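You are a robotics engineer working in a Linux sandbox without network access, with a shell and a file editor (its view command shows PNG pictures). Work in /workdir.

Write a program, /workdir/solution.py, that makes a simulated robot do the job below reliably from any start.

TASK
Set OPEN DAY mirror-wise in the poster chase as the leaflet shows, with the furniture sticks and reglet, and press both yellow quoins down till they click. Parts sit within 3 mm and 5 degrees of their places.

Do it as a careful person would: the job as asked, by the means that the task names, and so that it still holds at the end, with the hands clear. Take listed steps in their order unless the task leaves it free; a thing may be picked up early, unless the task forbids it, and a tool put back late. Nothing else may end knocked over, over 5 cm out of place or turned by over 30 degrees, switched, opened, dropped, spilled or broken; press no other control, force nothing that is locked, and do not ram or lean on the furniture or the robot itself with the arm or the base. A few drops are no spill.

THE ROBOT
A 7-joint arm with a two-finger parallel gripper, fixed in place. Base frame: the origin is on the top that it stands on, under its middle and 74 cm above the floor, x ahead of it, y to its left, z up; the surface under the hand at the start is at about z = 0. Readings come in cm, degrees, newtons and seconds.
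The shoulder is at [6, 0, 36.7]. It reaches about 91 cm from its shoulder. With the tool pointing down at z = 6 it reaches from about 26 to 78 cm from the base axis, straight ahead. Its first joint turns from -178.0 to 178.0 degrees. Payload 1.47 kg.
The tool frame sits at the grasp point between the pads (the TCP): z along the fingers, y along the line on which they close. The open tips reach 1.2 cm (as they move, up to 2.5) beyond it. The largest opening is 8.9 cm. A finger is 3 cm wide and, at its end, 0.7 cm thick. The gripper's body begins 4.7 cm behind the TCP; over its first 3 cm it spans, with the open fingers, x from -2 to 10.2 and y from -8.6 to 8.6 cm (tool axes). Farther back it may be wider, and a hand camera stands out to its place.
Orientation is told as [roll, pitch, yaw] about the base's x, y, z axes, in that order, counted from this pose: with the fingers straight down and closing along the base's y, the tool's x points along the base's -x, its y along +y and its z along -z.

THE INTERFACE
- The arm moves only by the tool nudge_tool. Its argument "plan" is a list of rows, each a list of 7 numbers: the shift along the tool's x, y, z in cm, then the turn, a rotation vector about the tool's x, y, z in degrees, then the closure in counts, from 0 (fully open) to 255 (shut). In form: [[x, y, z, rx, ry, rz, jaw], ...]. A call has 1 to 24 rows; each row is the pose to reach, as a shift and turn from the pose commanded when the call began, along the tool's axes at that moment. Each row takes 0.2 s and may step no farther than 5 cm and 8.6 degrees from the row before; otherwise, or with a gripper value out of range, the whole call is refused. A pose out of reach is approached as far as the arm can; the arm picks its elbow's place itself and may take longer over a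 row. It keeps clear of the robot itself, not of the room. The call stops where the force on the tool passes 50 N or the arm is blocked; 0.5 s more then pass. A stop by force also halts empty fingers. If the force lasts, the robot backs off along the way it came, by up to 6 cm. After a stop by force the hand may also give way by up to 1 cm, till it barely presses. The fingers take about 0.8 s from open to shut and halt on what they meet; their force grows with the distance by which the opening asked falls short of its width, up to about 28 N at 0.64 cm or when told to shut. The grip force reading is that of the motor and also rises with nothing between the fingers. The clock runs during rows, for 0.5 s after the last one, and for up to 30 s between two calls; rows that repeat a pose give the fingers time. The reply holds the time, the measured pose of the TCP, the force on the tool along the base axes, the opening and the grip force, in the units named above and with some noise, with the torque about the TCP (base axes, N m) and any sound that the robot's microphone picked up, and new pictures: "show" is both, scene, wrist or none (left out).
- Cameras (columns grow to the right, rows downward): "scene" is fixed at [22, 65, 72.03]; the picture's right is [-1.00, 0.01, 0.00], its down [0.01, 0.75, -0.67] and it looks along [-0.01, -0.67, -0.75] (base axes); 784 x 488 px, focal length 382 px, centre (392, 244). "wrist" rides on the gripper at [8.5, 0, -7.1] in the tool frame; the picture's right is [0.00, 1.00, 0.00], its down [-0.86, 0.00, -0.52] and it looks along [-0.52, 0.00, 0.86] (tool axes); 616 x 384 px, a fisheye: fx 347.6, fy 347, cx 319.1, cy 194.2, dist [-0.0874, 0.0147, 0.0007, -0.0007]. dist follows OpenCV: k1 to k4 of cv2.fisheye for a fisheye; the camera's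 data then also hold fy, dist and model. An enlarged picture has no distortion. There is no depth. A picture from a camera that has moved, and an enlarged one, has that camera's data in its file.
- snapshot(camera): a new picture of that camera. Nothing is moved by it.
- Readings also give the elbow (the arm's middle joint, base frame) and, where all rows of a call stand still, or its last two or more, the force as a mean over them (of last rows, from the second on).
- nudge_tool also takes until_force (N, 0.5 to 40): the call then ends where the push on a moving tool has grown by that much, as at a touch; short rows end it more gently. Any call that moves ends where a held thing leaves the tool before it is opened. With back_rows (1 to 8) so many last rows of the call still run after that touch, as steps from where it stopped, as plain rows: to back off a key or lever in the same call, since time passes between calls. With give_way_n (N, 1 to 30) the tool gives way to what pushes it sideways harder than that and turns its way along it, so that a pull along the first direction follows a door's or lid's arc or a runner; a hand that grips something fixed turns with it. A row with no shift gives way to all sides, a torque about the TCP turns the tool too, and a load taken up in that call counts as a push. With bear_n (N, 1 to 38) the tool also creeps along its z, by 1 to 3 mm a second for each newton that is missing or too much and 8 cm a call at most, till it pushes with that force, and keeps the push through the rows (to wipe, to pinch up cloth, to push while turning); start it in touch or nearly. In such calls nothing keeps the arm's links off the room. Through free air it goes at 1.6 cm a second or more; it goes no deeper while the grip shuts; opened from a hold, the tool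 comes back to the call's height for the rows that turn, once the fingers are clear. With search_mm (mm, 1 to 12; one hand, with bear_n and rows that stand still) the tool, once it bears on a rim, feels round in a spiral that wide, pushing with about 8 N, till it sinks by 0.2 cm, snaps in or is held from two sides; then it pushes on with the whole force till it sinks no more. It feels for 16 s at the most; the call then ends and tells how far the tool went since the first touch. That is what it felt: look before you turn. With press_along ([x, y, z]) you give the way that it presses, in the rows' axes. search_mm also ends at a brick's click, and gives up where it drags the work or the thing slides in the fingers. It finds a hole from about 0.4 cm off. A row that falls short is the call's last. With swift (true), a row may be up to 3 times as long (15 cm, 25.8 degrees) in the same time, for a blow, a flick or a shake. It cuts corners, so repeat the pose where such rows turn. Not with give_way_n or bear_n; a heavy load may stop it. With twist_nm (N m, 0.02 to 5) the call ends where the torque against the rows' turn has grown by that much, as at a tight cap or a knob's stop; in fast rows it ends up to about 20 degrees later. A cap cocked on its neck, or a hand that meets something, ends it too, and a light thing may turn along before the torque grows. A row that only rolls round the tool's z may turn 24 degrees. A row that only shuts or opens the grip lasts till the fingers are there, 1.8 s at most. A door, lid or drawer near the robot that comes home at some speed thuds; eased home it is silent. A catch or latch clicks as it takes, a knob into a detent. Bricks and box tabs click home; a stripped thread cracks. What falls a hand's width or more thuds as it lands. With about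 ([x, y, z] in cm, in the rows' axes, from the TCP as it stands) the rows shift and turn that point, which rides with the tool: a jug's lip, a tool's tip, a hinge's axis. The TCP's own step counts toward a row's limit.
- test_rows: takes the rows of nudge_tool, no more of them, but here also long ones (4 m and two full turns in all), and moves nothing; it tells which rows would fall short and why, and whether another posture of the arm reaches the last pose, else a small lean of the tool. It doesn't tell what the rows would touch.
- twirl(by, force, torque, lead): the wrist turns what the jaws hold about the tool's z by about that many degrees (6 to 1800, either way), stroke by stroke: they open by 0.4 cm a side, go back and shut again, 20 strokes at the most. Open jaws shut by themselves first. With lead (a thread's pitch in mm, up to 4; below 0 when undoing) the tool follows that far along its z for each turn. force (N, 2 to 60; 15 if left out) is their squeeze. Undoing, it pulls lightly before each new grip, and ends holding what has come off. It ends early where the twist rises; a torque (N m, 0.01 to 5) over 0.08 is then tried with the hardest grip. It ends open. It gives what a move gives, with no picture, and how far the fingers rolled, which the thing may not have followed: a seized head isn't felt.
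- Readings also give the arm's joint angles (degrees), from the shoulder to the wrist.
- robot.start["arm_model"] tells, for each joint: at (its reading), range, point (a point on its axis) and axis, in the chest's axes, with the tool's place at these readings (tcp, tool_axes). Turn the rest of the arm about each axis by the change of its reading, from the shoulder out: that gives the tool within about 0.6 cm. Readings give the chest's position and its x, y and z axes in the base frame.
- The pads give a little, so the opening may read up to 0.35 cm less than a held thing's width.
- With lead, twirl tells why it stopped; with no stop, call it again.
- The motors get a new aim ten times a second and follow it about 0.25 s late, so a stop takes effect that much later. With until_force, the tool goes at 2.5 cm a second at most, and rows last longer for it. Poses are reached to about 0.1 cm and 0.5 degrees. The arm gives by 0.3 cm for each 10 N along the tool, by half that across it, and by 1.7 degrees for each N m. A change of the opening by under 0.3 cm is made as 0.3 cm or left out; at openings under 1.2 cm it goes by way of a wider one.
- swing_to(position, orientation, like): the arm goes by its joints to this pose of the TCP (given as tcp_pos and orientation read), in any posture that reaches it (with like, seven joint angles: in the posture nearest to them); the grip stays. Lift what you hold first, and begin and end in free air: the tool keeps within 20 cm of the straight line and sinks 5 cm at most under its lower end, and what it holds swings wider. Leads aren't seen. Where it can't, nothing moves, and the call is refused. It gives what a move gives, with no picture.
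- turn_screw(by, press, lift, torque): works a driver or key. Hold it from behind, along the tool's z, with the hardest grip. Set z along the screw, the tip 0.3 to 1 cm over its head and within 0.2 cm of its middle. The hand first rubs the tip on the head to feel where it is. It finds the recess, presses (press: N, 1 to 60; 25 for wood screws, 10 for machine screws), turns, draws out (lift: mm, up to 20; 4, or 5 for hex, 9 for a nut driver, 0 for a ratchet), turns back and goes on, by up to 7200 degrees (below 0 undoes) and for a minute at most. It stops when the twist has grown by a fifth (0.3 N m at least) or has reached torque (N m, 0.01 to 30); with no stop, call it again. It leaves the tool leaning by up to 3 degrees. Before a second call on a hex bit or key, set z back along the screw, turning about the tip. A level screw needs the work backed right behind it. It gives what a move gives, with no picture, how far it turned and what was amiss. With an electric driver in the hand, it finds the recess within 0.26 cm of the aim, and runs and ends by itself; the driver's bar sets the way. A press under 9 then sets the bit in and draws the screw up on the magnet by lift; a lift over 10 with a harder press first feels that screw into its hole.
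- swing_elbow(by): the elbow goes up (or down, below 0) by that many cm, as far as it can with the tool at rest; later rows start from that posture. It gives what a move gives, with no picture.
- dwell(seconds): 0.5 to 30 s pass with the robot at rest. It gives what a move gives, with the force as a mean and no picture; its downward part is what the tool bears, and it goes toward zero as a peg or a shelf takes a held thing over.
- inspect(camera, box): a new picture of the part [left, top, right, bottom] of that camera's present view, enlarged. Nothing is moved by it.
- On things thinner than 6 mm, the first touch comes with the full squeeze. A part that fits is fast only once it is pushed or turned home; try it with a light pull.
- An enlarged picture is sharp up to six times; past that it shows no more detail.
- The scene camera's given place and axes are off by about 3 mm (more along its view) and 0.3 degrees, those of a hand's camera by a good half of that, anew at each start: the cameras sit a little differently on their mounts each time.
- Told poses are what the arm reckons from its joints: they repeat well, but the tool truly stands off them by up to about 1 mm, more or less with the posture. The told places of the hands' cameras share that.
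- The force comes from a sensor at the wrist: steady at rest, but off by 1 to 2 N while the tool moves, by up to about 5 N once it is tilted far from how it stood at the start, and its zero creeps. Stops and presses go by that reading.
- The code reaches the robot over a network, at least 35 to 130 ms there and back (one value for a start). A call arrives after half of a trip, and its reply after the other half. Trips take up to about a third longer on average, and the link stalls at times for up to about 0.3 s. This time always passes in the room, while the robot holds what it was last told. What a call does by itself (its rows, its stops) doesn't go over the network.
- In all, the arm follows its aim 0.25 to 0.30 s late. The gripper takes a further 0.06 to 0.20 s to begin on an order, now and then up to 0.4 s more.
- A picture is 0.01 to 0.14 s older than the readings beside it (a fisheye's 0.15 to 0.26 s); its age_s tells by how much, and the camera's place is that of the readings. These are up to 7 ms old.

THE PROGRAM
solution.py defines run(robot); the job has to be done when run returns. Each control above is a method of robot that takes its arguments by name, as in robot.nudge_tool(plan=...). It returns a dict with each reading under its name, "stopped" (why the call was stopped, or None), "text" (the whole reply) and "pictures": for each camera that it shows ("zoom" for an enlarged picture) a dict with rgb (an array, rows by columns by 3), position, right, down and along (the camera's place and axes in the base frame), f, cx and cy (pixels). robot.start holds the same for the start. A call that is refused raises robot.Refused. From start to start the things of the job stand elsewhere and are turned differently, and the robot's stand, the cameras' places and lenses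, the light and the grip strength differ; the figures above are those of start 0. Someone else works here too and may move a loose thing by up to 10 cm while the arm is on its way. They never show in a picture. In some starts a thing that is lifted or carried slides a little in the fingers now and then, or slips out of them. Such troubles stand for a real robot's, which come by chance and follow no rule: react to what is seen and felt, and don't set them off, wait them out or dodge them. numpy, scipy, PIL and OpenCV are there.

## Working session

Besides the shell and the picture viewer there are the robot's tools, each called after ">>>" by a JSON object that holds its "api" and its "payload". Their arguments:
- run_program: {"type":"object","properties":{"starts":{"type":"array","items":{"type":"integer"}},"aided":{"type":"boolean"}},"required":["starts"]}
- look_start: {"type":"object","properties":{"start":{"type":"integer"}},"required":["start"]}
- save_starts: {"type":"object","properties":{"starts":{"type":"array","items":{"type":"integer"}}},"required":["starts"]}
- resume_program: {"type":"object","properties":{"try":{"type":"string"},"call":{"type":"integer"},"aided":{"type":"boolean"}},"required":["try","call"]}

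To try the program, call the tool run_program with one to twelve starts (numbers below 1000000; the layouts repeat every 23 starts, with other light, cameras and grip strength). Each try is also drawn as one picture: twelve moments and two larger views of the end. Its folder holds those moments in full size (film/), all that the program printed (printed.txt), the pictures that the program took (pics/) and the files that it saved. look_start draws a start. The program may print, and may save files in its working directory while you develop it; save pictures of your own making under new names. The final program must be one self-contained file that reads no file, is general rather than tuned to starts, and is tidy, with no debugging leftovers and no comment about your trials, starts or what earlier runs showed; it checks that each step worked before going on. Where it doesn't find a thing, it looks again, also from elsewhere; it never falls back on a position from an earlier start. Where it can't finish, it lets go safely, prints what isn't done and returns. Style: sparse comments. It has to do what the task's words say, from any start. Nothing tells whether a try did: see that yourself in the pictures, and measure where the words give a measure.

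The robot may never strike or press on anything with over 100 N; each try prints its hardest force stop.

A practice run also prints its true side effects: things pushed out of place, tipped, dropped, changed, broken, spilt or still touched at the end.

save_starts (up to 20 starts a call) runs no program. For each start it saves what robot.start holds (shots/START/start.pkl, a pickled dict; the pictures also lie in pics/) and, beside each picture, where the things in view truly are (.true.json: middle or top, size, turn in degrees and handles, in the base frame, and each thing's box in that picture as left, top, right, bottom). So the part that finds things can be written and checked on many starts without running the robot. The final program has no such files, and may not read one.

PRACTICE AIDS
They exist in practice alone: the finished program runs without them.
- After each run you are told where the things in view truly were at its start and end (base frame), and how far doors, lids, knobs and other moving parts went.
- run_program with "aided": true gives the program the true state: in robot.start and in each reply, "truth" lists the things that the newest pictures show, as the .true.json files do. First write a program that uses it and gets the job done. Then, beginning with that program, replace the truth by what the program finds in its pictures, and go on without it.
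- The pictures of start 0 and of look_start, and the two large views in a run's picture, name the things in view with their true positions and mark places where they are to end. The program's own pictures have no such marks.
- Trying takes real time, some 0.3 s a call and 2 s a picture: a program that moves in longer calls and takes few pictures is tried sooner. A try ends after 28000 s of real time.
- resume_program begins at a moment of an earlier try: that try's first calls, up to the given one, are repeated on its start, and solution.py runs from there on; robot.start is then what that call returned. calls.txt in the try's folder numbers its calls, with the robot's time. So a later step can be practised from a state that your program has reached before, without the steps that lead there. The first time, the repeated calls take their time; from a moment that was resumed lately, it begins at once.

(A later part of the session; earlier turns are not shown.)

>>> {"api": "run_program", "payload": {"starts": [70,71,72,73,75,78,79,84,85,86,88,89]}}

```text
start 70: the program ran to its end; ended at 849 s after 597 calls; force stops 0; side effects: none; picture: runs/034_start70/film.png
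truly, at the start (base frame, cm): poster chase middle [46.1, 19.2, 1.0], turned -176.0 degrees; letter o block middle [77.1, 10.7, 1.2], turned 133.0 degrees; letter p block middle [72.0, 19.4, 1.2], turned 83.0 degrees; letter e block middle [76.3, -1.9, 1.2], turned -54.0 degrees; letter n block middle [41.4, 0.3, 1.2], turned 118.0 degrees; letter d block middle [57.0, 1.5, 1.2], turned -143.0 degrees; letter a block middle [70.5, 29.3, 1.2], turned 87.0 degrees; letter y block middle [86.5, 7.8, 1.2], turned -1.0 degrees; short furniture stick middle [46.8, 36.7, 0.8], turned 22.0 degrees; short furniture stick middle [29.8, 30.5, 0.8], turned -103.0 degrees; thin reglet middle [22.4, 3.7, 0.8], turned 157.0 degrees; long furniture stick middle [21.4, 19.1, 0.8], turned -173.0 degrees; long quoin middle [20.4, 27.9, 0.6], turned -98.0 degrees; short quoin middle [13.3, 33.0, 0.6], turned 82.0 degrees; leaflet middle [46.3, -15.6, 13.3], turned -177.0 degrees; letter b block middle [63.0, 10.9, 1.2], turned -176.0 degrees
truly, at the end (base frame, cm): poster chase middle [46.1, 19.2, 1.0], turned -176.0 degrees; letter o block middle [43.0, 15.3, 1.6], turned 4.0 degrees; letter p block middle [46.5, 15.5, 1.6], turned -176.0 degrees; letter e block middle [49.5, 15.7, 1.6], turned -176.0 degrees; letter n block middle [52.8, 16.0, 1.6], turned -176.0 degrees; letter d block middle [42.9, 21.3, 1.6], turned -176.0 degrees; letter a block middle [47.3, 21.5, 1.6], turned -176.0 degrees; letter y block middle [51.9, 21.9, 1.6], turned -176.0 degrees; short furniture stick middle [48.1, 12.3, 1.2], turned 4.0 degrees; short furniture stick middle [47.2, 25.0, 1.2], turned -176.0 degrees; thin reglet middle [47.6, 18.6, 1.2], turned -176.0 degrees; long furniture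 stick middle [40.1, 18.8, 1.2], turned 94.0 degrees; long quoin middle [47.1, 26.5, 1.5], turned 4.0 degrees; short quoin middle [38.5, 18.7, 1.5], turned -176.0 degrees; letter b block middle [63.0, 10.9, 1.2], turned -176.0 degrees; leaflet middle [46.3, -15.6, 13.3], turned -177.0 degrees
truly, parts that move: proof press carriage slides from 0 (shut) to 600 (open) mm: 0 at the start, 0 to 0 on the way, 0 at the end; proof press roller turns from 0 (shut) to 360 (open) degrees: 0 at the start, 0 to 0 on the way, 0 at the end
the side stick does not lie flat; looking again
OPEN DAY is set and locked

start 71: the program ran to its end; ended at 950 s after 634 calls; force stops 0; side effects: none; picture: runs/034_start71/film.png
truly, at the start (base frame, cm): poster chase middle [39.4, -19.8, 1.0], turned 135.0 degrees; letter o block middle [56.4, -26.2, 1.2], turned -19.0 degrees; letter p block middle [56.0, -47.8, 1.2], turned 62.0 degrees; letter e block middle [74.5, -42.3, 1.2], turned 54.0 degrees; letter n block middle [52.8, -9.5, 1.2], turned -3.0 degrees; letter d block middle [23.9, -30.0, 1.2], turned -56.0 degrees; letter a block middle [42.8, -56.6, 1.2], turned -55.0 degrees; letter y block middle [41.1, -43.6, 1.2], turned -21.0 degrees; short furniture stick middle [20.0, 10.8, 0.8], turned -167.0 degrees; short furniture stick middle [25.0, -2.1, 0.8], turned 22.0 degrees; thin reglet middle [11.6, -18.2, 0.8], turned 118.0 degrees; long furniture stick middle [19.0, -11.6, 0.8], turned 129.0 degrees; long quoin middle [34.0, 6.3, 0.6], turned -169.0 degrees; short quoin middle [42.7, -4.1, 0.6], turned -146.0 degrees; letter b block middle [45.2, -36.8, 1.2], turned 139.0 degrees; letter v block middle [69.2, -36.0, 1.2], turned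 137.0 degrees
truly, at the end (base frame, cm): poster chase middle [39.4, -19.8, 1.0], turned 135.0 degrees; letter o block middle [34.4, -20.1, 1.6], turned -45.0 degrees; letter p block middle [36.9, -22.5, 1.6], turned 135.0 degrees; letter e block middle [39.1, -24.7, 1.6], turned 135.0 degrees; letter n block middle [41.4, -27.0, 1.6], turned -45.0 degrees; letter d block middle [38.8, -16.0, 1.6], turned 135.0 degrees; letter a block middle [42.0, -19.2, 1.6], turned 135.0 degrees; letter y block middle [45.2, -22.4, 1.6], turned 135.0 degrees; short furniture stick middle [35.5, -25.9, 1.2], turned 135.0 degrees; short furniture stick middle [44.4, -16.9, 1.2], turned -45.0 degrees; thin reglet middle [39.9, -21.4, 1.2], turned 135.0 degrees; long furniture stick middle [35.1, -15.6, 1.2], turned -135.0 degrees; long quoin middle [45.5, -15.7, 1.5], turned 135.0 degrees; short quoin middle [34.0, -14.5, 1.5], turned -45.0 degrees; letter b block middle [45.2, -36.8, 1.2], turned 139.0 degrees; leaflet middle [11.8, -40.6, 13.3], turned 140.0 degrees
the held thing left the tool; the commanded pose is now the measured one; looking again
the held thing left the tool; the commanded pose is now the measured one; looking again
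OPEN DAY is set and locked

start 72: the program ran to its end; ended at 883 s after 596 calls; force stops 0; side effects: none; picture: runs/034_start72/film.png
truly, at the start (base frame, cm): poster chase middle [46.0, 9.0, 1.0], turned 180.0 degrees; letter o block middle [62.5, 9.5, 1.2], turned -24.0 degrees; letter p block middle [72.0, 22.0, 1.2], turned 127.0 degrees; letter e block middle [85.6, -11.6, 1.2], turned -146.0 degrees; letter n block middle [65.4, -9.5, 1.2], turned 80.0 degrees; letter d block middle [74.2, -8.4, 1.2], turned 148.0 degrees; letter a block middle [52.4, 24.2, 1.2], turned 149.0 degrees; letter y block middle [73.5, 9.1, 1.2], turned -169.0 degrees; short furniture stick middle [25.9, -4.2, 0.8], turned -55.0 degrees; short furniture stick middle [26.8, 17.0, 0.8], turned -170.0 degrees; thin reglet middle [54.3, -5.7, 0.8], turned -11.0 degrees; long furniture stick middle [20.6, 4.9, 0.8], turned -179.0 degrees; long quoin middle [12.9, 26.3, 0.6], turned 121.0 degrees; short quoin middle [15.7, 17.7, 0.6], turned -121.0 degrees
truly, at the end (base frame, cm): poster chase middle [46.0, 9.0, 1.0], turned 180.0 degrees; letter o block middle [42.7, 5.3, 1.6], turned 0.0 degrees; letter p block middle [46.1, 5.3, 1.6], turned -180.0 degrees; letter e block middle [49.2, 5.3, 1.6], turned 180.0 degrees; letter n block middle [52.4, 5.3, 1.6], turned 0.0 degrees; letter d block middle [42.9, 11.2, 1.6], turned -180.0 degrees; letter a block middle [47.4, 11.2, 1.6], turned 180.0 degrees; letter y block middle [52.0, 11.3, 1.6], turned 180.0 degrees; short furniture stick middle [47.5, 14.7, 1.2], turned 0.0 degrees; short furniture stick middle [47.5, 1.9, 1.2], turned 180.0 degrees; thin reglet middle [47.5, 8.2, 1.2],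 turned 0.0 degrees; long furniture stick middle [40.0, 9.0, 1.2], turned -90.0 degrees; long quoin middle [47.5, 16.2, 1.5], turned 0.0 degrees; short quoin middle [38.4, 9.0, 1.5], turned -180.0 degrees; letter b block middle [63.0, 0.9, 1.2], turned -176.0 degrees; leaflet middle [35.3, -24.5, 13.3], turned -177.0 degrees
truly, parts that move: proof press carriage slides from 0 (shut) to 600 (open) mm: 0 at the start, 0 to 0 on the way, 0 at the end; proof press roller turns from 0 (shut) to 360 (open) degrees: 0 at the start, 0 to 0 on the way, 0 at the end
the short stick is not where it was; looking again
OPEN DAY is set and locked

start 73: the program ran to its end; ended at 983 s after 655 calls; force stops 0; side effects: none; picture: runs/034_start73/film.png
truly, at the start (base frame, cm): poster chase middle [45.1, 13.0, 1.0], turned 178.0 degrees; letter o block middle [64.2, 23.4, 1.2], turned 157.0 degrees; letter p block middle [69.3, 13.5, 1.2], turned -4.0 degrees; letter e block middle [77.2, 13.8, 1.2], turned -150.0 degrees; letter n block middle [69.2, -4.5, 1.2], turned 16.0 degrees; letter d block middle [82.8, 4.7, 1.2], turned -45.0 degrees; letter a block middle [41.0, 30.5, 1.2], turned -57.0 degrees; letter y block middle [79.6, -11.4, 1.2], turned -170.0 degrees; short furniture stick middle [20.8, 23.6, 0.8], turned 150.0 degrees; short furniture stick middle [25.9, 12.1, 0.8], turned 170.0 degrees; thin reglet middle [24.1, -6.3, 0.8], turned 179.0 degrees; long furniture stick middle [21.5, 3.0, 0.8], turned -155.0 degrees; long quoin middle [6.2, 29.5, 0.6], turned 54.0 degrees; short quoin middle [30.9, 27.7, 0.6], turned -4.0 degrees; leaflet middle [38.6, -23.5, 13.3], turned -180.0 degrees; letter b block middle [63.0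, 5.9, 1.2], turned -176.0 degrees
truly, at the end (base frame, cm): poster chase middle [45.1, 13.0, 1.0], turned 178.0 degrees; letter o block middle [41.7, 9.4, 1.6], turned 178.0 degrees; letter p block middle [45.1, 9.3, 1.6], turned 178.0 degrees; letter e block middle [48.2, 9.2, 1.6], turned 178.0 degrees; letter n block middle [51.4, 9.1, 1.6], turned -2.0 degrees; letter d block middle [42.1, 15.4, 1.6], turned 178.0 degrees; letter a block middle [46.6, 15.2, 1.6], turned 178.0 degrees; letter y block middle [51.2, 15.0, 1.6], turned 178.0 degrees; short furniture stick middle [46.8, 18.5, 1.2], turned 178.0 degrees; short furniture stick middle [46.3, 5.9, 1.2], turned 178.0 degrees; thin reglet middle [46.6, 12.2, 1.2], turned 178.0 degrees; long furniture stick middle [39.1, 13.3, 1.2], turned -92.0 degrees; long quoin middle [46.9, 20.1, 1.5], turned -2.0 degrees; short quoin middle [37.5, 13.3, 1.5], turned 178.0 degrees; letter b block middle [63.0, 5.9, 1.2], turned -176.0 degrees; leaflet middle [38.6, -23.5, 13.3], turned -180.0 degrees
truly, parts that move: proof press carriage slides from 0 (shut) to 600 (open) mm: 0 at the start, 0 to 0 on the way, 0 at the end; proof press roller turns from 0 (shut) to 360 (open) degrees: 0 at the start, 0 to 0 on the way, 0 at the end
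the held thing left the tool; the commanded pose is now the measured one; looking again
stopped in row 11: the held thing left the tool; the commanded pose is now the measured one; looking again
the held thing left the tool; the commanded pose is now the measured one; looking again
stopped in row 2: the held thing left the tool; the commanded pose is now the measured one; looking again
stopped in row 2: the held thing left the tool; the commanded pose is now the measured one; looking again
OPEN DAY is set and locked

start 75: the program ran to its end; ended at 970 s after 669 calls; force stops 0; side effects: none; picture: runs/034_start75/film.png
truly, at the start (base frame, cm): poster chase middle [46.7, 14.7, 1.0], turned -177.0 degrees; letter o block middle [68.1, 27.7, 1.2], turned -87.0 degrees; letter p block middle [86.9, 13.7, 1.2], turned -73.0 degrees; letter e block middle [64.7, 14.5, 1.2], turned -57.0 degrees; letter n block middle [66.0, -12.7, 1.2], turned -36.0 degrees; letter d block middle [44.7, 30.4, 1.2], turned -3.0 degrees; letter a block middle [78.7, 5.4, 1.2], turned 82.0 degrees; letter y block middle [64.1, -4.1, 1.2], turned -179.0 degrees; short furniture stick middle [29.0, -6.0, 0.8], turned -172.0 degrees; short furniture stick middle [22.7, 10.5, 0.8], turned -125.0 degrees; thin reglet middle [30.4, 23.3, 0.8], turned -87.0 degrees; long furniture stick middle [12.5, 28.0, 0.8], turned -178.0 degrees; long quoin middle [45.2, -1.4, 0.6], turned 142.0 degrees; short quoin middle [22.0, 21.0, 0.6], turned 105.0 degrees
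truly, at the end (base frame, cm): poster chase middle [46.7, 14.7, 1.0], turned -177.0 degrees; letter o block middle [43.6, 10.9, 1.6], turned -177.0 degrees; letter p block middle [47.1, 11.0, 1.6], turned -177.0 degrees; letter e block middle [50.1, 11.2, 1.6], turned -177.0 degrees; letter n block middle [53.4, 11.4, 1.6], turned -177.0 degrees; letter d block middle [43.5, 16.8, 1.6], turned -177.0 degrees; letter a block middle [48.0, 17.0, 1.6], turned -177.0 degrees; letter y block middle [52.6, 17.3, 1.6], turned -177.0 degrees; short furniture stick middle [48.0, 20.4, 1.2], turned -177.0 degrees; short furniture stick middle [48.6, 7.8, 1.2], turned -177.0 degrees; thin reglet middle [48.3, 14.1, 1.2], turned -177.0 degrees; long furniture stick middle [40.7, 14.4, 1.2], turned -87.0 degrees; long quoin middle [47.8, 22.0, 1.5], turned -177.0 degrees; short quoin middle [39.2, 14.3, 1.5], turned -177.0 degrees; letter b block middle [63.0, 5.9, 1.2], turned -176.0 degrees; leaflet middle [37.1, -21.1, 13.3], turned -175.0 degrees
truly, parts that move: proof press carriage slides from 0 (shut) to 600 (open) mm: 0 at the start, 0 to 0 on the way, 0 at the end; proof press roller turns from 0 (shut) to 360 (open) degrees: 0 at the start, 0 to 0 on the way, 0 at the end
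the N is not where it was; looking again
stopped in row 5: the held thing left the tool; the commanded pose is now the measured one; looking again
stopped in row 4: the held thing left the tool; the commanded pose is now the measured one; looking again
OPEN DAY is set and locked

start 78: the program ran to its end; ended at 791 s after 533 calls; force stops 0; side effects: none; picture: runs/034_start78/film.png
truly, at the start (base frame, cm): poster chase middle [49.0, 4.9, 1.0], turned 89.0 degrees; letter o block middle [42.4, 22.2, 1.2], turned 95.0 degrees; letter p block middle [65.1, -2.9, 1.2], turned -147.0 degrees; letter e block middle [72.7, 13.8, 1.2], turned 109.0 degrees; letter n block middle [74.9, 4.6, 1.2], turned 75.0 degrees; letter d block middle [85.5, 12.3, 1.2], turned 140.0 degrees; letter a block middle [68.9, 32.3, 1.2], turned 92.0 degrees; letter y block middle [49.2, 34.3, 1.2], turned 158.0 degrees; short furniture stick middle [26.5, 24.7, 0.8], turned 110.0 degrees; short furniture stick middle [34.2, 20.8, 0.8], turned -76.0 degrees; thin reglet middle [21.5, 13.6, 0.8], turned -174.0 degrees; long furniture stick middle [29.0, 2.9, 0.8], turned -101.0 degrees; long quoin middle [57.7, 21.1, 0.6], turned -86.0 degrees; short quoin middle [13.8, 29.0, 0.6], turned -61.0 degrees; letter b block middle [63.0, 10.9, 1.2], turned -176.0 degrees
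truly, at the end (base frame, cm): poster chase middle [49.0, 4.9, 1.0], turned 89.0 degrees; letter o block middle [45.3, 8.2, 1.6], turned 89.0 degrees; letter p block middle [45.3, 4.8, 1.6], turned 89.0 degrees; letter e block middle [45.3, 1.7, 1.6], turned 89.0 degrees; letter n block middle [45.2, -1.5, 1.6], turned -91.0 degrees; letter d block middle [51.3, 8.0, 1.6], turned 89.0 degrees; letter a block middle [51.2, 3.5, 1.6], turned 89.0 degrees; letter y block middle [51.2, -1.1, 1.6], turned 89.0 degrees; short furniture stick middle [54.6, 3.3, 1.2], turned 89.0 degrees; short furniture stick middle [41.9, 3.5, 1.2], turned -91.0 degrees; thin reglet middle [48.2, 3.4, 1.2], turned -91.0 degrees; long furniture stick middle [49.1, 10.9, 1.2], turned 179.0 degrees; long quoin middle [56.2, 3.3, 1.5], turned 89.0 degrees; short quoin middle [49.1, 12.5, 1.5], turned -91.0 degrees; leaflet middle [46.7, -18.2, 13.3], turned 179.0 degrees; letter b block middle [63.0, 10.9, 1.2], turned -176.0 degrees
truly, parts that move: proof press carriage slides from 0 (shut) to 600 (open) mm: 0 at the start, 0 to 0 on the way, 0 at the end; proof press roller turns from 0 (shut) to 360 (open) degrees: 0 at the start, 0 to 0 on the way, 0 at the end
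the short stick is not where it was; looking again
OPEN DAY is set and locked

start 79: the program ran to its end; ended at 929 s after 601 calls; force stops 0; side effects: none; picture: runs/034_start79/film.png
truly, at the start (base frame, cm): poster chase middle [46.0, 19.0, 1.0], turned 180.0 degrees; letter o block middle [54.9, 35.1, 1.2], turned -64.0 degrees; letter p block middle [85.8, 13.4, 1.2], turned -19.0 degrees; letter e block middle [75.1, 14.8, 1.2], turned 66.0 degrees; letter n block middle [72.9, 3.7, 1.2], turned -163.0 degrees; letter d block middle [61.8, 27.6, 1.2], turned 27.0 degrees; letter a block middle [40.5, 34.5, 1.2], turned 85.0 degrees; letter y block middle [66.2, 20.5, 1.2], turned 87.0 degrees; short furniture stick middle [24.5, 35.2, 0.8], turned 175.0 degrees; short furniture stick middle [41.2, -1.2, 0.8], turned 136.0 degrees; thin reglet middle [27.2, 6.2, 0.8], turned -47.0 degrees; long furniture stick middle [19.0, 7.7, 0.8], turned -92.0 degrees; long quoin middle [9.9, 29.4, 0.6], turned 136.0 degrees; short quoin middle [22.2, 20.2, 0.6], turned -30.0 degrees; letter b block middle [63.0, 10.9, 1.2], turned -176.0 degrees
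truly, at the end (base frame, cm): poster chase middle [46.0, 19.0, 1.0], turned 180.0 degrees; letter o block middle [42.7, 15.3, 1.6], turned 180.0 degrees; letter p block middle [46.1, 15.3, 1.6], turned 180.0 degrees; letter e block middle [49.2, 15.3, 1.6], turned 180.0 degrees; letter n block middle [52.4, 15.3, 1.6], turned 180.0 degrees; letter d block middle [42.9, 21.2, 1.6], turned 180.0 degrees; letter a block middle [47.4, 21.2, 1.6], turned 180.0 degrees; letter y block middle [52.0, 21.2, 1.6], turned 180.0 degrees; short furniture stick middle [47.5, 24.6, 1.2], turned -180.0 degrees; short furniture stick middle [47.5, 11.9, 1.2], turned 180.0 degrees; thin reglet middle [47.5, 18.2, 1.2], turned 0.0 degrees; long furniture stick middle [40.0, 19.0, 1.2], turned -90.0 degrees; long quoin middle [47.5, 26.2, 1.5], turned -180.0 degrees; short quoin middle [38.4, 19.0, 1.5], turned 0.0 degrees; letter b block middle [63.0, 10.9, 1.2], turned -176.0 degrees; leaflet middle [52.1, -18.2, 13.3], turned -179.0 degrees
truly, parts that move: proof press carriage slides from 0 (shut) to 600 (open) mm: 0 at the start, 0 to 0 on the way, 0 at the end; proof press roller turns from 0 (shut) to 360 (open) degrees: 0 at the start, 0 to 0 on the way, 0 at the end
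the held thing left the tool; the commanded pose is now the measured one; looking again
OPEN DAY is set and locked

start 84: the program ran to its end; ended at 862 s after 589 calls; force stops 0; side effects: none; picture: runs/034_start84/film.png
truly, at the start (base frame, cm): poster chase middle [41.1, -34.2, 1.0], turned -44.0 degrees; letter o block middle [19.1, -5.5, 1.2], turned 89.0 degrees; letter p block middle [21.2, -32.3, 1.2], turned -84.0 degrees; letter e block middle [33.7, 1.2, 1.2], turned 169.0 degrees; letter n block middle [27.5, 13.4, 1.2], turned -89.0 degrees; letter d block middle [15.2, -19.2, 1.2], turned 15.0 degrees; letter a block middle [22.3, -14.8, 1.2], turned 77.0 degrees; letter y block middle [40.0, -5.0, 1.2], turned -101.0 degrees; short furniture stick middle [62.8, -55.8, 0.8], turned -60.0 degrees; short furniture stick middle [51.1, -22.8, 0.8], turned 147.0 degrees; thin reglet middle [37.8, -52.9, 0.8], turned -56.0 degrees; long furniture stick middle [67.5, -44.3, 0.8], turned 76.0 degrees; long quoin middle [29.8, -43.7, 0.6], turned 59.0 degrees; short quoin middle [60.1, -38.1, 0.6], turned 51.0 degrees
truly, at the end (base frame, cm): poster chase middle [41.1, -34.2, 1.0], turned -44.0 degrees; letter o block middle [46.1, -33.9, 1.6], turned -44.0 degrees; letter p block middle [43.6, -31.5, 1.6], turned -44.0 degrees; letter e block middle [41.4, -29.3, 1.6], turned -44.0 degrees; letter n block middle [39.1, -27.0, 1.6], turned 136.0 degrees; letter d block middle [41.8, -38.0, 1.6], turned -44.0 degrees; letter a block middle [38.6, -34.8, 1.6], turned -44.0 degrees; letter y block middle [35.3, -31.6, 1.6], turned -44.0 degrees; short furniture stick middle [36.1, -37.1, 1.2], turned -44.0 degrees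; short furniture stick middle [45.0, -28.1, 1.2], turned 136.0 degrees; thin reglet middle [40.5, -32.6, 1.2], turned -44.0 degrees; long furniture stick middle [45.4, -38.4, 1.2], turned -134.0 degrees; long quoin middle [35.0, -38.3, 1.5], turned 136.0 degrees; short quoin middle [46.5, -39.5, 1.5], turned -44.0 degrees; letter b block middle [32.6, -12.7, 1.2], turned -41.0 degrees; leaflet middle [62.6, -5.5, 13.3], turned -45.0 degrees
OPEN DAY is set and locked

start 85: the program ran to its end; ended at 843 s after 575 calls; force stops 0; side effects: none; picture: runs/034_start85/film.png
truly, at the start (base frame, cm): poster chase middle [47.9, -12.9, 1.0], turned 131.0 degrees; letter o block middle [61.7, -50.8, 1.2], turned 73.0 degrees; letter p block middle [77.5, -42.3, 1.2], turned 107.0 degrees; letter e block middle [67.5, -34.6, 1.2], turned 75.0 degrees; letter n block middle [37.0, -29.2, 1.2], turned -121.0 degrees; letter d block middle [50.2, -43.8, 1.2], turned -82.0 degrees; letter a block middle [66.8, -9.7, 1.2], turned 141.0 degrees; letter y block middle [56.1, -34.5, 1.2], turned 125.0 degrees; short furniture stick middle [43.5, 7.8, 0.8], turned 44.0 degrees; short furniture stick middle [23.5, 12.7, 0.8], turned 154.0 degrees; thin reglet middle [26.2, -0.9, 0.8], turned 136.0 degrees; long furniture stick middle [20.4, -11.7, 0.8], turned 53.0 degrees; long quoin middle [32.6, 14.7, 0.6], turned -164.0 degrees; short quoin middle [52.8, 5.3, 0.6], turned -97.0 degrees; letter b block middle [52.3, -29.8, 1.2], turned 139.0 degrees; letter v block middle [76.3, -28.9, 1.2], turned 137.0 degrees
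truly, at the end (base frame, cm): poster chase middle [47.9, -12.9, 1.0], turned 130.0 degrees; letter o block middle [42.9, -12.8, 1.6], turned 130.0 degrees; letter p block middle [45.2, -15.4, 1.6], turned 131.0 degrees; letter e block middle [47.2, -17.7, 1.6], turned 131.0 degrees; letter n block middle [49.3, -20.2, 1.6], turned -49.0 degrees; letter d block middle [47.6, -9.1, 1.6], turned 130.0 degrees; letter a block middle [50.5, -12.5, 1.6], turned 130.0 degrees; letter y block middle [53.5, -16.0, 1.6], turned 131.0 degrees; short furniture stick middle [43.5, -18.6, 1.2], turned -49.0 degrees; short furniture stick middle [53.1, -10.4, 1.2], turned 130.0 degrees; thin reglet middle [48.3, -14.5, 1.2], turned 131.0 degrees; long furniture stick middle [44.0, -8.3, 1.2], turned 41.0 degrees; long quoin middle [54.4, -9.4, 1.5], turned 130.0 degrees; short quoin middle [43.0, -7.1, 1.5], turned 131.0 degrees; letter b block middle [52.3, -29.8, 1.2], turned 139.0 degrees; letter v block middle [76.3, -28.9, 1.2], turned 137.0 degrees
OPEN DAY is set and locked

start 86: the program ran to its end; ended at 907 s after 625 calls; force stops 0; side effects: none; picture: runs/034_start86/film.png
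truly, at the start (base frame, cm): poster chase middle [33.2, 31.8, 1.0], turned -135.0 degrees; letter o block middle [53.1, 53.1, 1.2], turned -108.0 degrees; letter p block middle [60.9, 44.3, 1.2], turned 156.0 degrees; letter e block middle [56.9, 64.7, 1.2], turned -60.0 degrees; letter n block middle [34.6, 57.1, 1.2], turned -60.0 degrees; letter d block middle [73.7, 39.3, 1.2], turned -173.0 degrees; letter a block middle [29.5, 49.4, 1.2], turned 59.0 degrees; letter y block middle [39.9, 52.2, 1.2], turned 144.0 degrees; short furniture stick middle [15.2, 31.6, 0.8], turned 132.0 degrees; short furniture stick middle [20.6, 40.2, 0.8], turned -140.0 degrees; thin reglet middle [16.8, 8.7, 0.8], turned -135.0 degrees; long furniture stick middle [44.3, 19.2, 0.8], turned -161.0 degrees; long quoin middle [30.0, 15.1, 0.6], turned -43.0 degrees; short quoin middle [7.4, 24.0, 0.6], turned -171.0 degrees
truly, at the end (base frame, cm): poster chase middle [33.2, 31.8, 1.0], turned -135.0 degrees; letter o block middle [33.5, 26.8, 1.6], turned -135.0 degrees; letter p block middle [35.9, 29.3, 1.6], turned -135.0 degrees; letter e block middle [38.1, 31.5, 1.6], turned -135.0 degrees; letter n block middle [40.4, 33.8, 1.6], turned -135.0 degrees; letter d block middle [29.5, 31.2, 1.6], turned -135.0 degrees; letter a block middle [32.6, 34.4, 1.6], turned -135.0 degrees; letter y block middle [35.9, 37.6, 1.6], turned -135.0 degrees; short furniture stick middle [30.4, 36.8, 1.2], turned 45.0 degrees; short furniture stick middle [39.3, 27.9, 1.2], turned -135.0 degrees; thin reglet middle [34.8, 32.4, 1.2], turned -135.0 degrees; long furniture stick middle [29.0, 27.6, 1.2], turned -45.0 degrees; long quoin middle [29.2, 38.0, 1.5], turned 45.0 degrees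; short quoin middle [27.9, 26.5, 1.5], turned -135.0 degrees; letter b block middle [51.0, 38.1, 1.2], turned -131.0 degrees; leaflet middle [59.3, 7.6, 13.3], turned -138.0 degrees
truly, parts that move: proof press carriage slides from 0 (shut) to 600 (open) mm: 0 at the start, 0 to 0 on the way, 0 at the end; proof press roller turns from 0 (shut) to 360 (open) degrees: 0 at the start, 0 to 0 on the way, 0 at the end; proof press bearing slides from 0 (shut) to 8 (open) mm: -0 at the start, -0 to -0 on the way, -0 at the end
the held thing left the tool; the commanded pose is now the measured one; looking again
OPEN DAY is set and locked

start 88: the program ran to its end; ended at 1038 s after 662 calls; force stops 0; side effects: none; picture: runs/034_start88/film.png
truly, at the start (base frame, cm): poster chase middle [42.4, 13.5, 1.0], turned 180.0 degrees; letter o block middle [67.7, 30.5, 1.2], turned 137.0 degrees; letter p block middle [64.0, 3.0, 1.2], turned 27.0 degrees; letter e block middle [42.3, 29.7, 1.2], turned 158.0 degrees; letter n block middle [67.6, 11.3, 1.2], turned -52.0 degrees; letter d block middle [56.1, -3.3, 1.2], turned 96.0 degrees; letter a block middle [81.0, 9.3, 1.2], turned 120.0 degrees; letter y block middle [58.0, 23.2, 1.2], turned -41.0 degrees; short furniture stick middle [30.7, 27.9, 0.8], turned -171.0 degrees; short furniture stick middle [43.4, -5.0, 0.8], turned 32.0 degrees; thin reglet middle [16.9, 10.3, 0.8], turned -122.0 degrees; long furniture stick middle [8.0, 24.2, 0.8], turned -179.0 degrees; long quoin middle [18.6, 31.0, 0.6], turned 7.0 degrees; short quoin middle [27.3, -1.3, 0.6], turned -24.0 degrees
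truly, at the end (base frame, cm): poster chase middle [42.4, 13.5, 1.0], turned 180.0 degrees; letter o block middle [39.0, 9.8, 1.6], turned 180.0 degrees; letter p block middle [42.5, 9.8, 1.6], turned 180.0 degrees; letter e block middle [45.5, 9.8, 1.6], turned 180.0 degrees; letter n block middle [48.8, 9.8, 1.6], turned 0.0 degrees; letter d block middle [39.3, 15.7, 1.6], turned 180.0 degrees; letter a block middle [43.7, 15.7, 1.6], turned 180.0 degrees; letter y block middle [48.4, 15.7, 1.6], turned 180.0 degrees; short furniture stick middle [43.9, 6.5, 1.2], turned 180.0 degrees; short furniture stick middle [43.9, 19.2, 1.2], turned 0.0 degrees; thin reglet middle [43.9, 12.8, 1.2], turned 180.0 degrees; long furniture stick middle [36.3, 13.5, 1.2], turned 90.0 degrees; long quoin middle [43.9, 20.7, 1.5], turned 0.0 degrees; short quoin middle [34.8, 13.5, 1.5], turned -180.0 degrees; letter b block middle [58.0, 5.9, 1.2], turned -176.0 degrees; leaflet middle [43.7, -21.8, 13.3], turned -178.0 degrees
truly, parts that move: proof press carriage slides from 0 (shut) to 600 (open) mm: 0 at the start, 0 to 0 on the way, 0 at the end; proof press roller turns from 0 (shut) to 360 (open) degrees: 0 at the start, 0 to 0 on the way, 0 at the end
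the held thing left the tool; the commanded pose is now the measured one; looking again
OPEN DAY is set and locked

start 89: the program ran to its end; ended at 896 s after 603 calls; force stops 0; side effects: none; picture: runs/034_start89/film.png
truly, at the start (base frame, cm): poster chase middle [47.2, 8.5, 1.0], turned 175.0 degrees; letter o block middle [84.7, -6.3, 1.2], turned 117.0 degrees; letter p block middle [57.1, -7.9, 1.2], turned 130.0 degrees; letter e block middle [89.0, 1.3, 1.2], turned -141.0 degrees; letter n block middle [73.4, 10.4, 1.2], turned 47.0 degrees; letter d block middle [71.2, -5.5, 1.2], turned -32.0 degrees; letter a block middle [67.0, 20.3, 1.2], turned -44.0 degrees; letter y block middle [49.4, -11.5, 1.2], turned -88.0 degrees; short furniture stick middle [16.6, 13.3, 0.8], turned 62.0 degrees; short furniture stick middle [27.6, 22.8, 0.8], turned -4.0 degrees; thin reglet middle [27.9, 12.3, 0.8], turned 121.0 degrees; long furniture stick middle [22.9, -5.9, 0.8], turned -70.0 degrees; long quoin middle [33.0, -6.5, 0.6], turned -146.0 degrees; short quoin middle [52.9, 23.3, 0.6], turned 127.0 degrees; leaflet middle [47.8, -26.8, 13.3], turned -179.0 degrees
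truly, at the end (base frame, cm): poster chase middle [47.2, 8.5, 1.0], turned 175.0 degrees; letter o block middle [43.6, 5.1, 1.6], turned 175.0 degrees; letter p block middle [47.1, 4.8, 1.6], turned 175.0 degrees; letter e block middle [50.1, 4.6, 1.6], turned 175.0 degrees; letter n block middle [53.3, 4.3, 1.6], turned -5.0 degrees; letter d block middle [44.3, 11.0, 1.6], turned 175.0 degrees; letter a block middle [48.8, 10.6, 1.6], turned 175.0 degrees; letter y block middle [53.4, 10.2, 1.6], turned 175.0 degrees; short furniture stick middle [48.2, 1.4, 1.2], turned -5.0 degrees; short furniture stick middle [49.2, 13.9, 1.2], turned -5.0 degrees; thin reglet middle [48.7, 7.6, 1.2], turned 175.0 degrees; long furniture stick middle [41.2, 9.0, 1.2], turned 85.0 degrees; long quoin middle [49.3, 15.6, 1.5], turned -5.0 degrees; short quoin middle [39.7, 9.1, 1.5], turned 175.0 degrees; letter b block middle [63.0, 0.9, 1.2], turned -176.0 degrees; leaflet middle [47.8, -26.8, 13.3], turned -179.0 degrees
truly, parts that move: proof press carriage slides from 0 (shut) to 600 (open) mm: 0 at the start, 0 to 0 on the way, 0 at the end; proof press roller turns from 0 (shut) to 360 (open) degrees: 0 at the start, 0 to 0 on the way, 0 at the end
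the P is not where it was; looking again
OPEN DAY is set and locked
```

```bash
cd /workdir; cat chk.py; ls runs/034_start70 | head; cat runs/034_start70/printed.txt | head -5; tail -3 runs/034_start70/calls.txt; grep -c -i "snap\b\|click" runs/034_start70/calls.txt
```

```text
# chk.py RUNPREFIX: summary of dev logs
import sys,glob,re
for d in sorted(glob.glob(f'/workdir/runs/{sys.argv[1]}*')):
    L=open(d+'/log.txt').read()
    ih=[float(x) for x in re.findall(r'inhand view\d+ (\S+)',L)]
    me=[float(x) for x in re.findall(r'=> \[\[(\S+) .*\n.* measure ',L)]
    F=[max(abs(float(v)) for v in m.split(',')) for m in re.findall(r' F \[([^\]]*)\]',L)]
    print(d.split('/')[-1],'inhand',sorted(ih)[:3],'measure',sorted(me)[:6],'refused',L.count('REFUSED'),'Fmax',max(F),re.findall(r'misplaced => (.*)',L))
calls.txt
film
film.png
pics
printed.txt
solution.py
the side stick does not lie flat; looking again
OPEN DAY is set and locked
593 846.6 s nudge_tool
594 846.6 s inspect
595 849.4 s nudge_tool
0
```

```bash
cd /workdir && cat > t_end.py <<'EOF'
import numpy as np,sys
# chase, O P E N D A Y, stick, stick, reglet, long stick, long quoin, short quoin : x y yaw
D={
70:"46.1 19.2 -176;43.0 15.3 4;46.5 15.5 -176;49.5 15.7 -176;52.8 16.0 -176;42.9 21.3 -176;47.3 21.5 -176;51.9 21.9 -176;48.1 12.3 4;47.2 25.0 -176;47.6 18.6 -176;40.1 18.8 94;47.1 26.5 4;38.5 18.7 -176",
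71:"39.4 -19.8 135;34.4 -20.1 -45;36.9 -22.5 135;39.1 -24.7 135;41.4 -27.0 -45;38.8 -16.0 135;42.0 -19.2 135;45.2 -22.4 135;35.5 -25.9 135;44.4 -16.9 -45;39.9 -21.4 135;35.1 -15.6 -135;45.5 -15.7 135;34.0 -14.5 -45",
72:"46.0 9.0 180;42.7 5.3 0;46.1 5.3 -180;49.2 5.3 180;52.4 5.3 0;42.9 11.2 -180;47.4 11.2 180;52.0 11.3 180;47.5 14.7 0;47.5 1.9 180;47.5 8.2 0;40.0 9.0 -90;47.5 16.2 0;38.4 9.0 -180",
73:"45.1 13.0 178;41.7 9.4 178;45.1 9.3 178;48.2 9.2 178;51.4 9.1 -2;42.1 15.4 178;46.6 15.2 178;51.2 15.0 178;46.8 18.5 178;46.3 5.9 178;46.6 12.2 178;39.1 13.3 -92;46.9 20.1 -2;37.5 13.3 178",
75:"46.7 14.7 -177;43.6 10.9 -177;47.1 11.0 -177;50.1 11.2 -177;53.4 11.4 -177;43.5 16.8 -177;48.0 17.0 -177;52.6 17.3 -177;48.0 20.4 -177;48.6 7.8 -177;48.3 14.1 -177;40.7 14.4 -87;47.8 22.0 -177;39.2 14.3 -177",
78:"49.0 4.9 89;45.3 8.2 89;45.3 4.8 89;45.3 1.7 89;45.2 -1.5 -91;51.3 8.0 89;51.2 3.5 89;51.2 -1.1 89;54.6 3.3 89;41.9 3.5 -91;48.2 3.4 -91;49.1 10.9 179;56.2 3.3 89;49.1 12.5 -91",
79:"46.0 19.0 180;42.7 15.3 180;46.1 15.3 180;49.2 15.3 180;52.4 15.3 180;42.9 21.2 180;47.4 21.2 180;52.0 21.2 180;47.5 24.6 -180;47.5 11.9 180;47.5 18.2 0;40.0 19.0 -90;47.5 26.2 -180;38.4 19.0 0",
84:"41.1 -34.2 -44;46.1 -33.9 -44;43.6 -31.5 -44;41.4 -29.3 -44;39.1 -27.0 136;41.8 -38.0 -44;38.6 -34.8 -44;35.3 -31.6 -44;36.1 -37.1 -44;45.0 -28.1 136;40.5 -32.6 -44;45.4 -38.4 -134;35.0 -38.3 136;46.5 -39.5 -44",
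85:"47.9 -12.9 130.5;42.9 -12.8 130;45.2 -15.4 131;47.2 -17.7 131;49.3 -20.2 -49;47.6 -9.1 130;50.5 -12.5 130;53.5 -16.0 131;43.5 -18.6 -49;53.1 -10.4 130;48.3 -14.5 131;44.0 -8.3 41;54.4 -9.4 130;43.0 -7.1 131",
86:"33.2 31.8 -135;33.5 26.8 -135;35.9 29.3 -135;38.1 31.5 -135;40.4 33.8 -135;29.5 31.2 -135;32.6 34.4 -135;35.9 37.6 -135;30.4 36.8 45;39.3 27.9 -135;34.8 32.4 -135;29.0 27.6 -45;29.2 38.0 45;27.9 26.5 -135",
88:"42.4 13.5 180;39.0 9.8 180;42.5 9.8 180;45.5 9.8 180;48.8 9.8 0;39.3 15.7 180;43.7 15.7 180;48.4 15.7 180;43.9 6.5 180;43.9 19.2 0;43.9 12.8 180;36.3 13.5 90;43.9 20.7 0;34.8 13.5 -180",
89:"47.2 8.5 175;43.6 5.1 175;47.1 4.8 175;50.1 4.6 175;53.3 4.3 -5;44.3 11.0 175;48.8 10.6 175;53.4 10.2 175;48.2 1.4 -5;49.2 13.9 -5;48.7 7.6 175;41.2 9.0 85;49.3 15.6 -5;39.7 9.1 175",
}
T=[('O',3.3,3.7,0,180),('P',-.15,3.7,0,360),('E',-3.2,3.7,0,360),('N',-6.45,3.7,0,180),('D',3.05,-2.2,0,360),('A',-1.4,-2.2,0,360),('Y',-6,-2.2,0,360),('s',-1.5,None,0,180),('s',-1.5,None,0,180),('reglet',-1.5,.75,0,180),('long',6.05,0,90,180),('lq',-1.5,-7.12,0,180),('sq',7.56,0,0,180)]
for k,s in D.items():
    r=np.array([q.split() for q in s.split(';')],float); c=r[0]; a=np.radians(c[2]); R=np.array([[np.cos(a),np.sin(a)],[-np.sin(a),np.cos(a)]])
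    E=[]
    for (n,u,v,y,m),p in zip(T,r[1:]):
        q=R@(p[:2]-c[:2]); v=v if v is not None else (7.05 if q[1]>0 else -5.55)
        E.append((round(float(np.hypot(q[0]-u,q[1]-v))*10,1),n,abs((p[2]-c[2]-y+m/2)%m-m/2)))
    print(k,'worst mm',max(E)[:2],'worst deg',max(e[2] for e in E))
EOF
python3 t_end.py; ls runs/034_start70/film | tail -4; ls runs/034_start70/pics | wc -l; du -sh runs
```

```text
70 worst mm (1.6, 's') worst deg 0.0
71 worst mm (1.3, 'lq') worst deg 0.0
72 worst mm (1.5, 's') worst deg 0.0
73 worst mm (1.0, 'long') worst deg 0.0
75 worst mm (1.2, 's') worst deg 0.0
78 worst mm (1.1, 'lq') worst deg 0.0
79 worst mm (0.8, 'lq') worst deg 0.0
84 worst mm (1.0, 'D') worst deg 0.0
85 worst mm (1.1, 'lq') worst deg 0.5
86 worst mm (1.1, 'lq') worst deg 0.0
88 worst mm (1.5, 's') worst deg 0.0
89 worst mm (1.4, 'lq') worst deg 0.0
08_550s.png
09_643s.png
10_752s.png
11_849s.png
256
3.3G	runs
```

View /workdir/runs/034_start73/film.png

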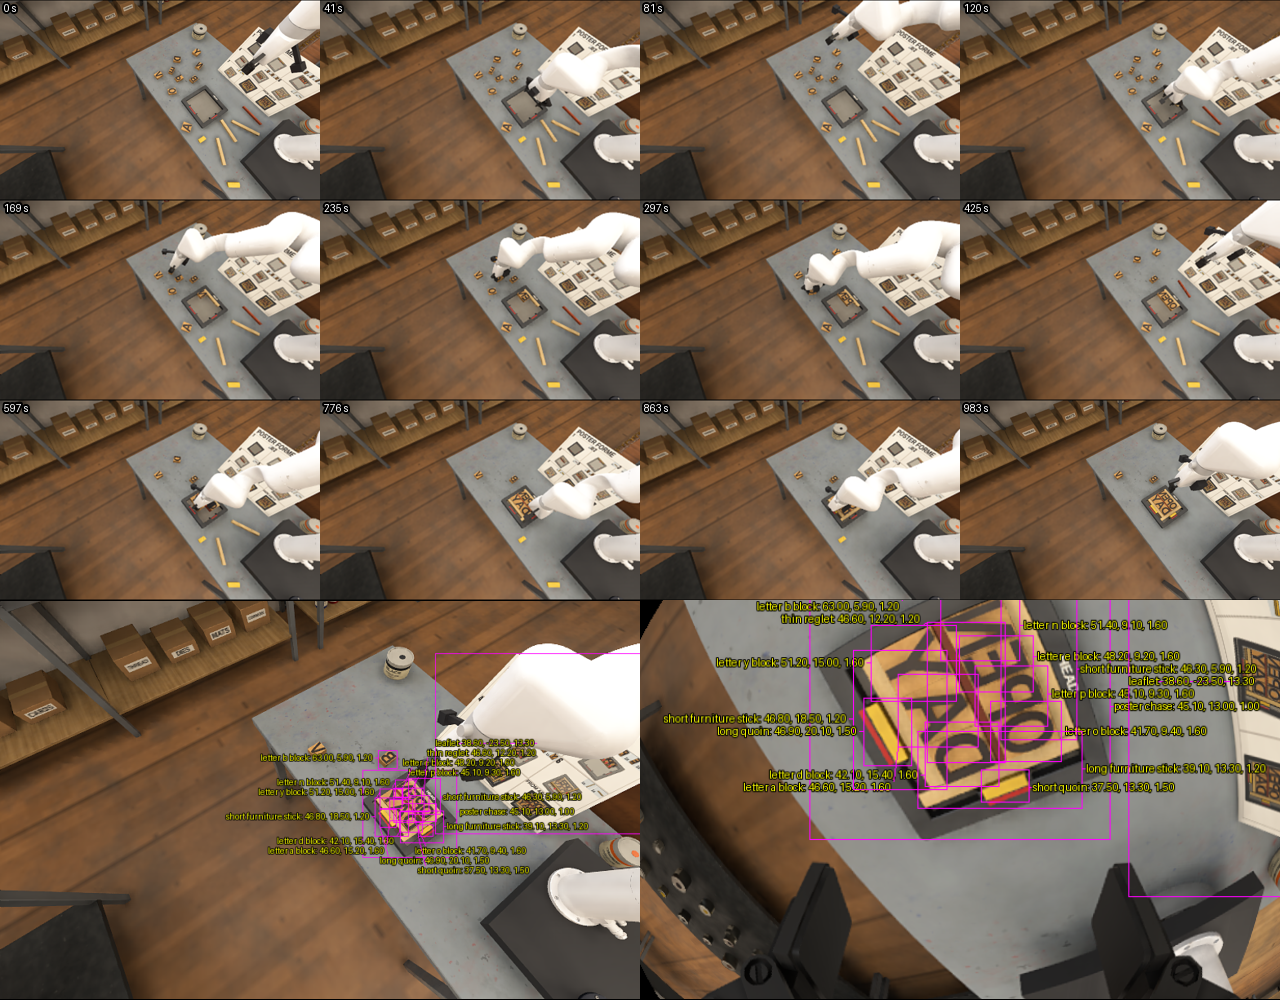

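>>> {"api": "run_program", "payload": {"starts": [21]}}

```text
start 21: the simulator could not run this start; take another
```

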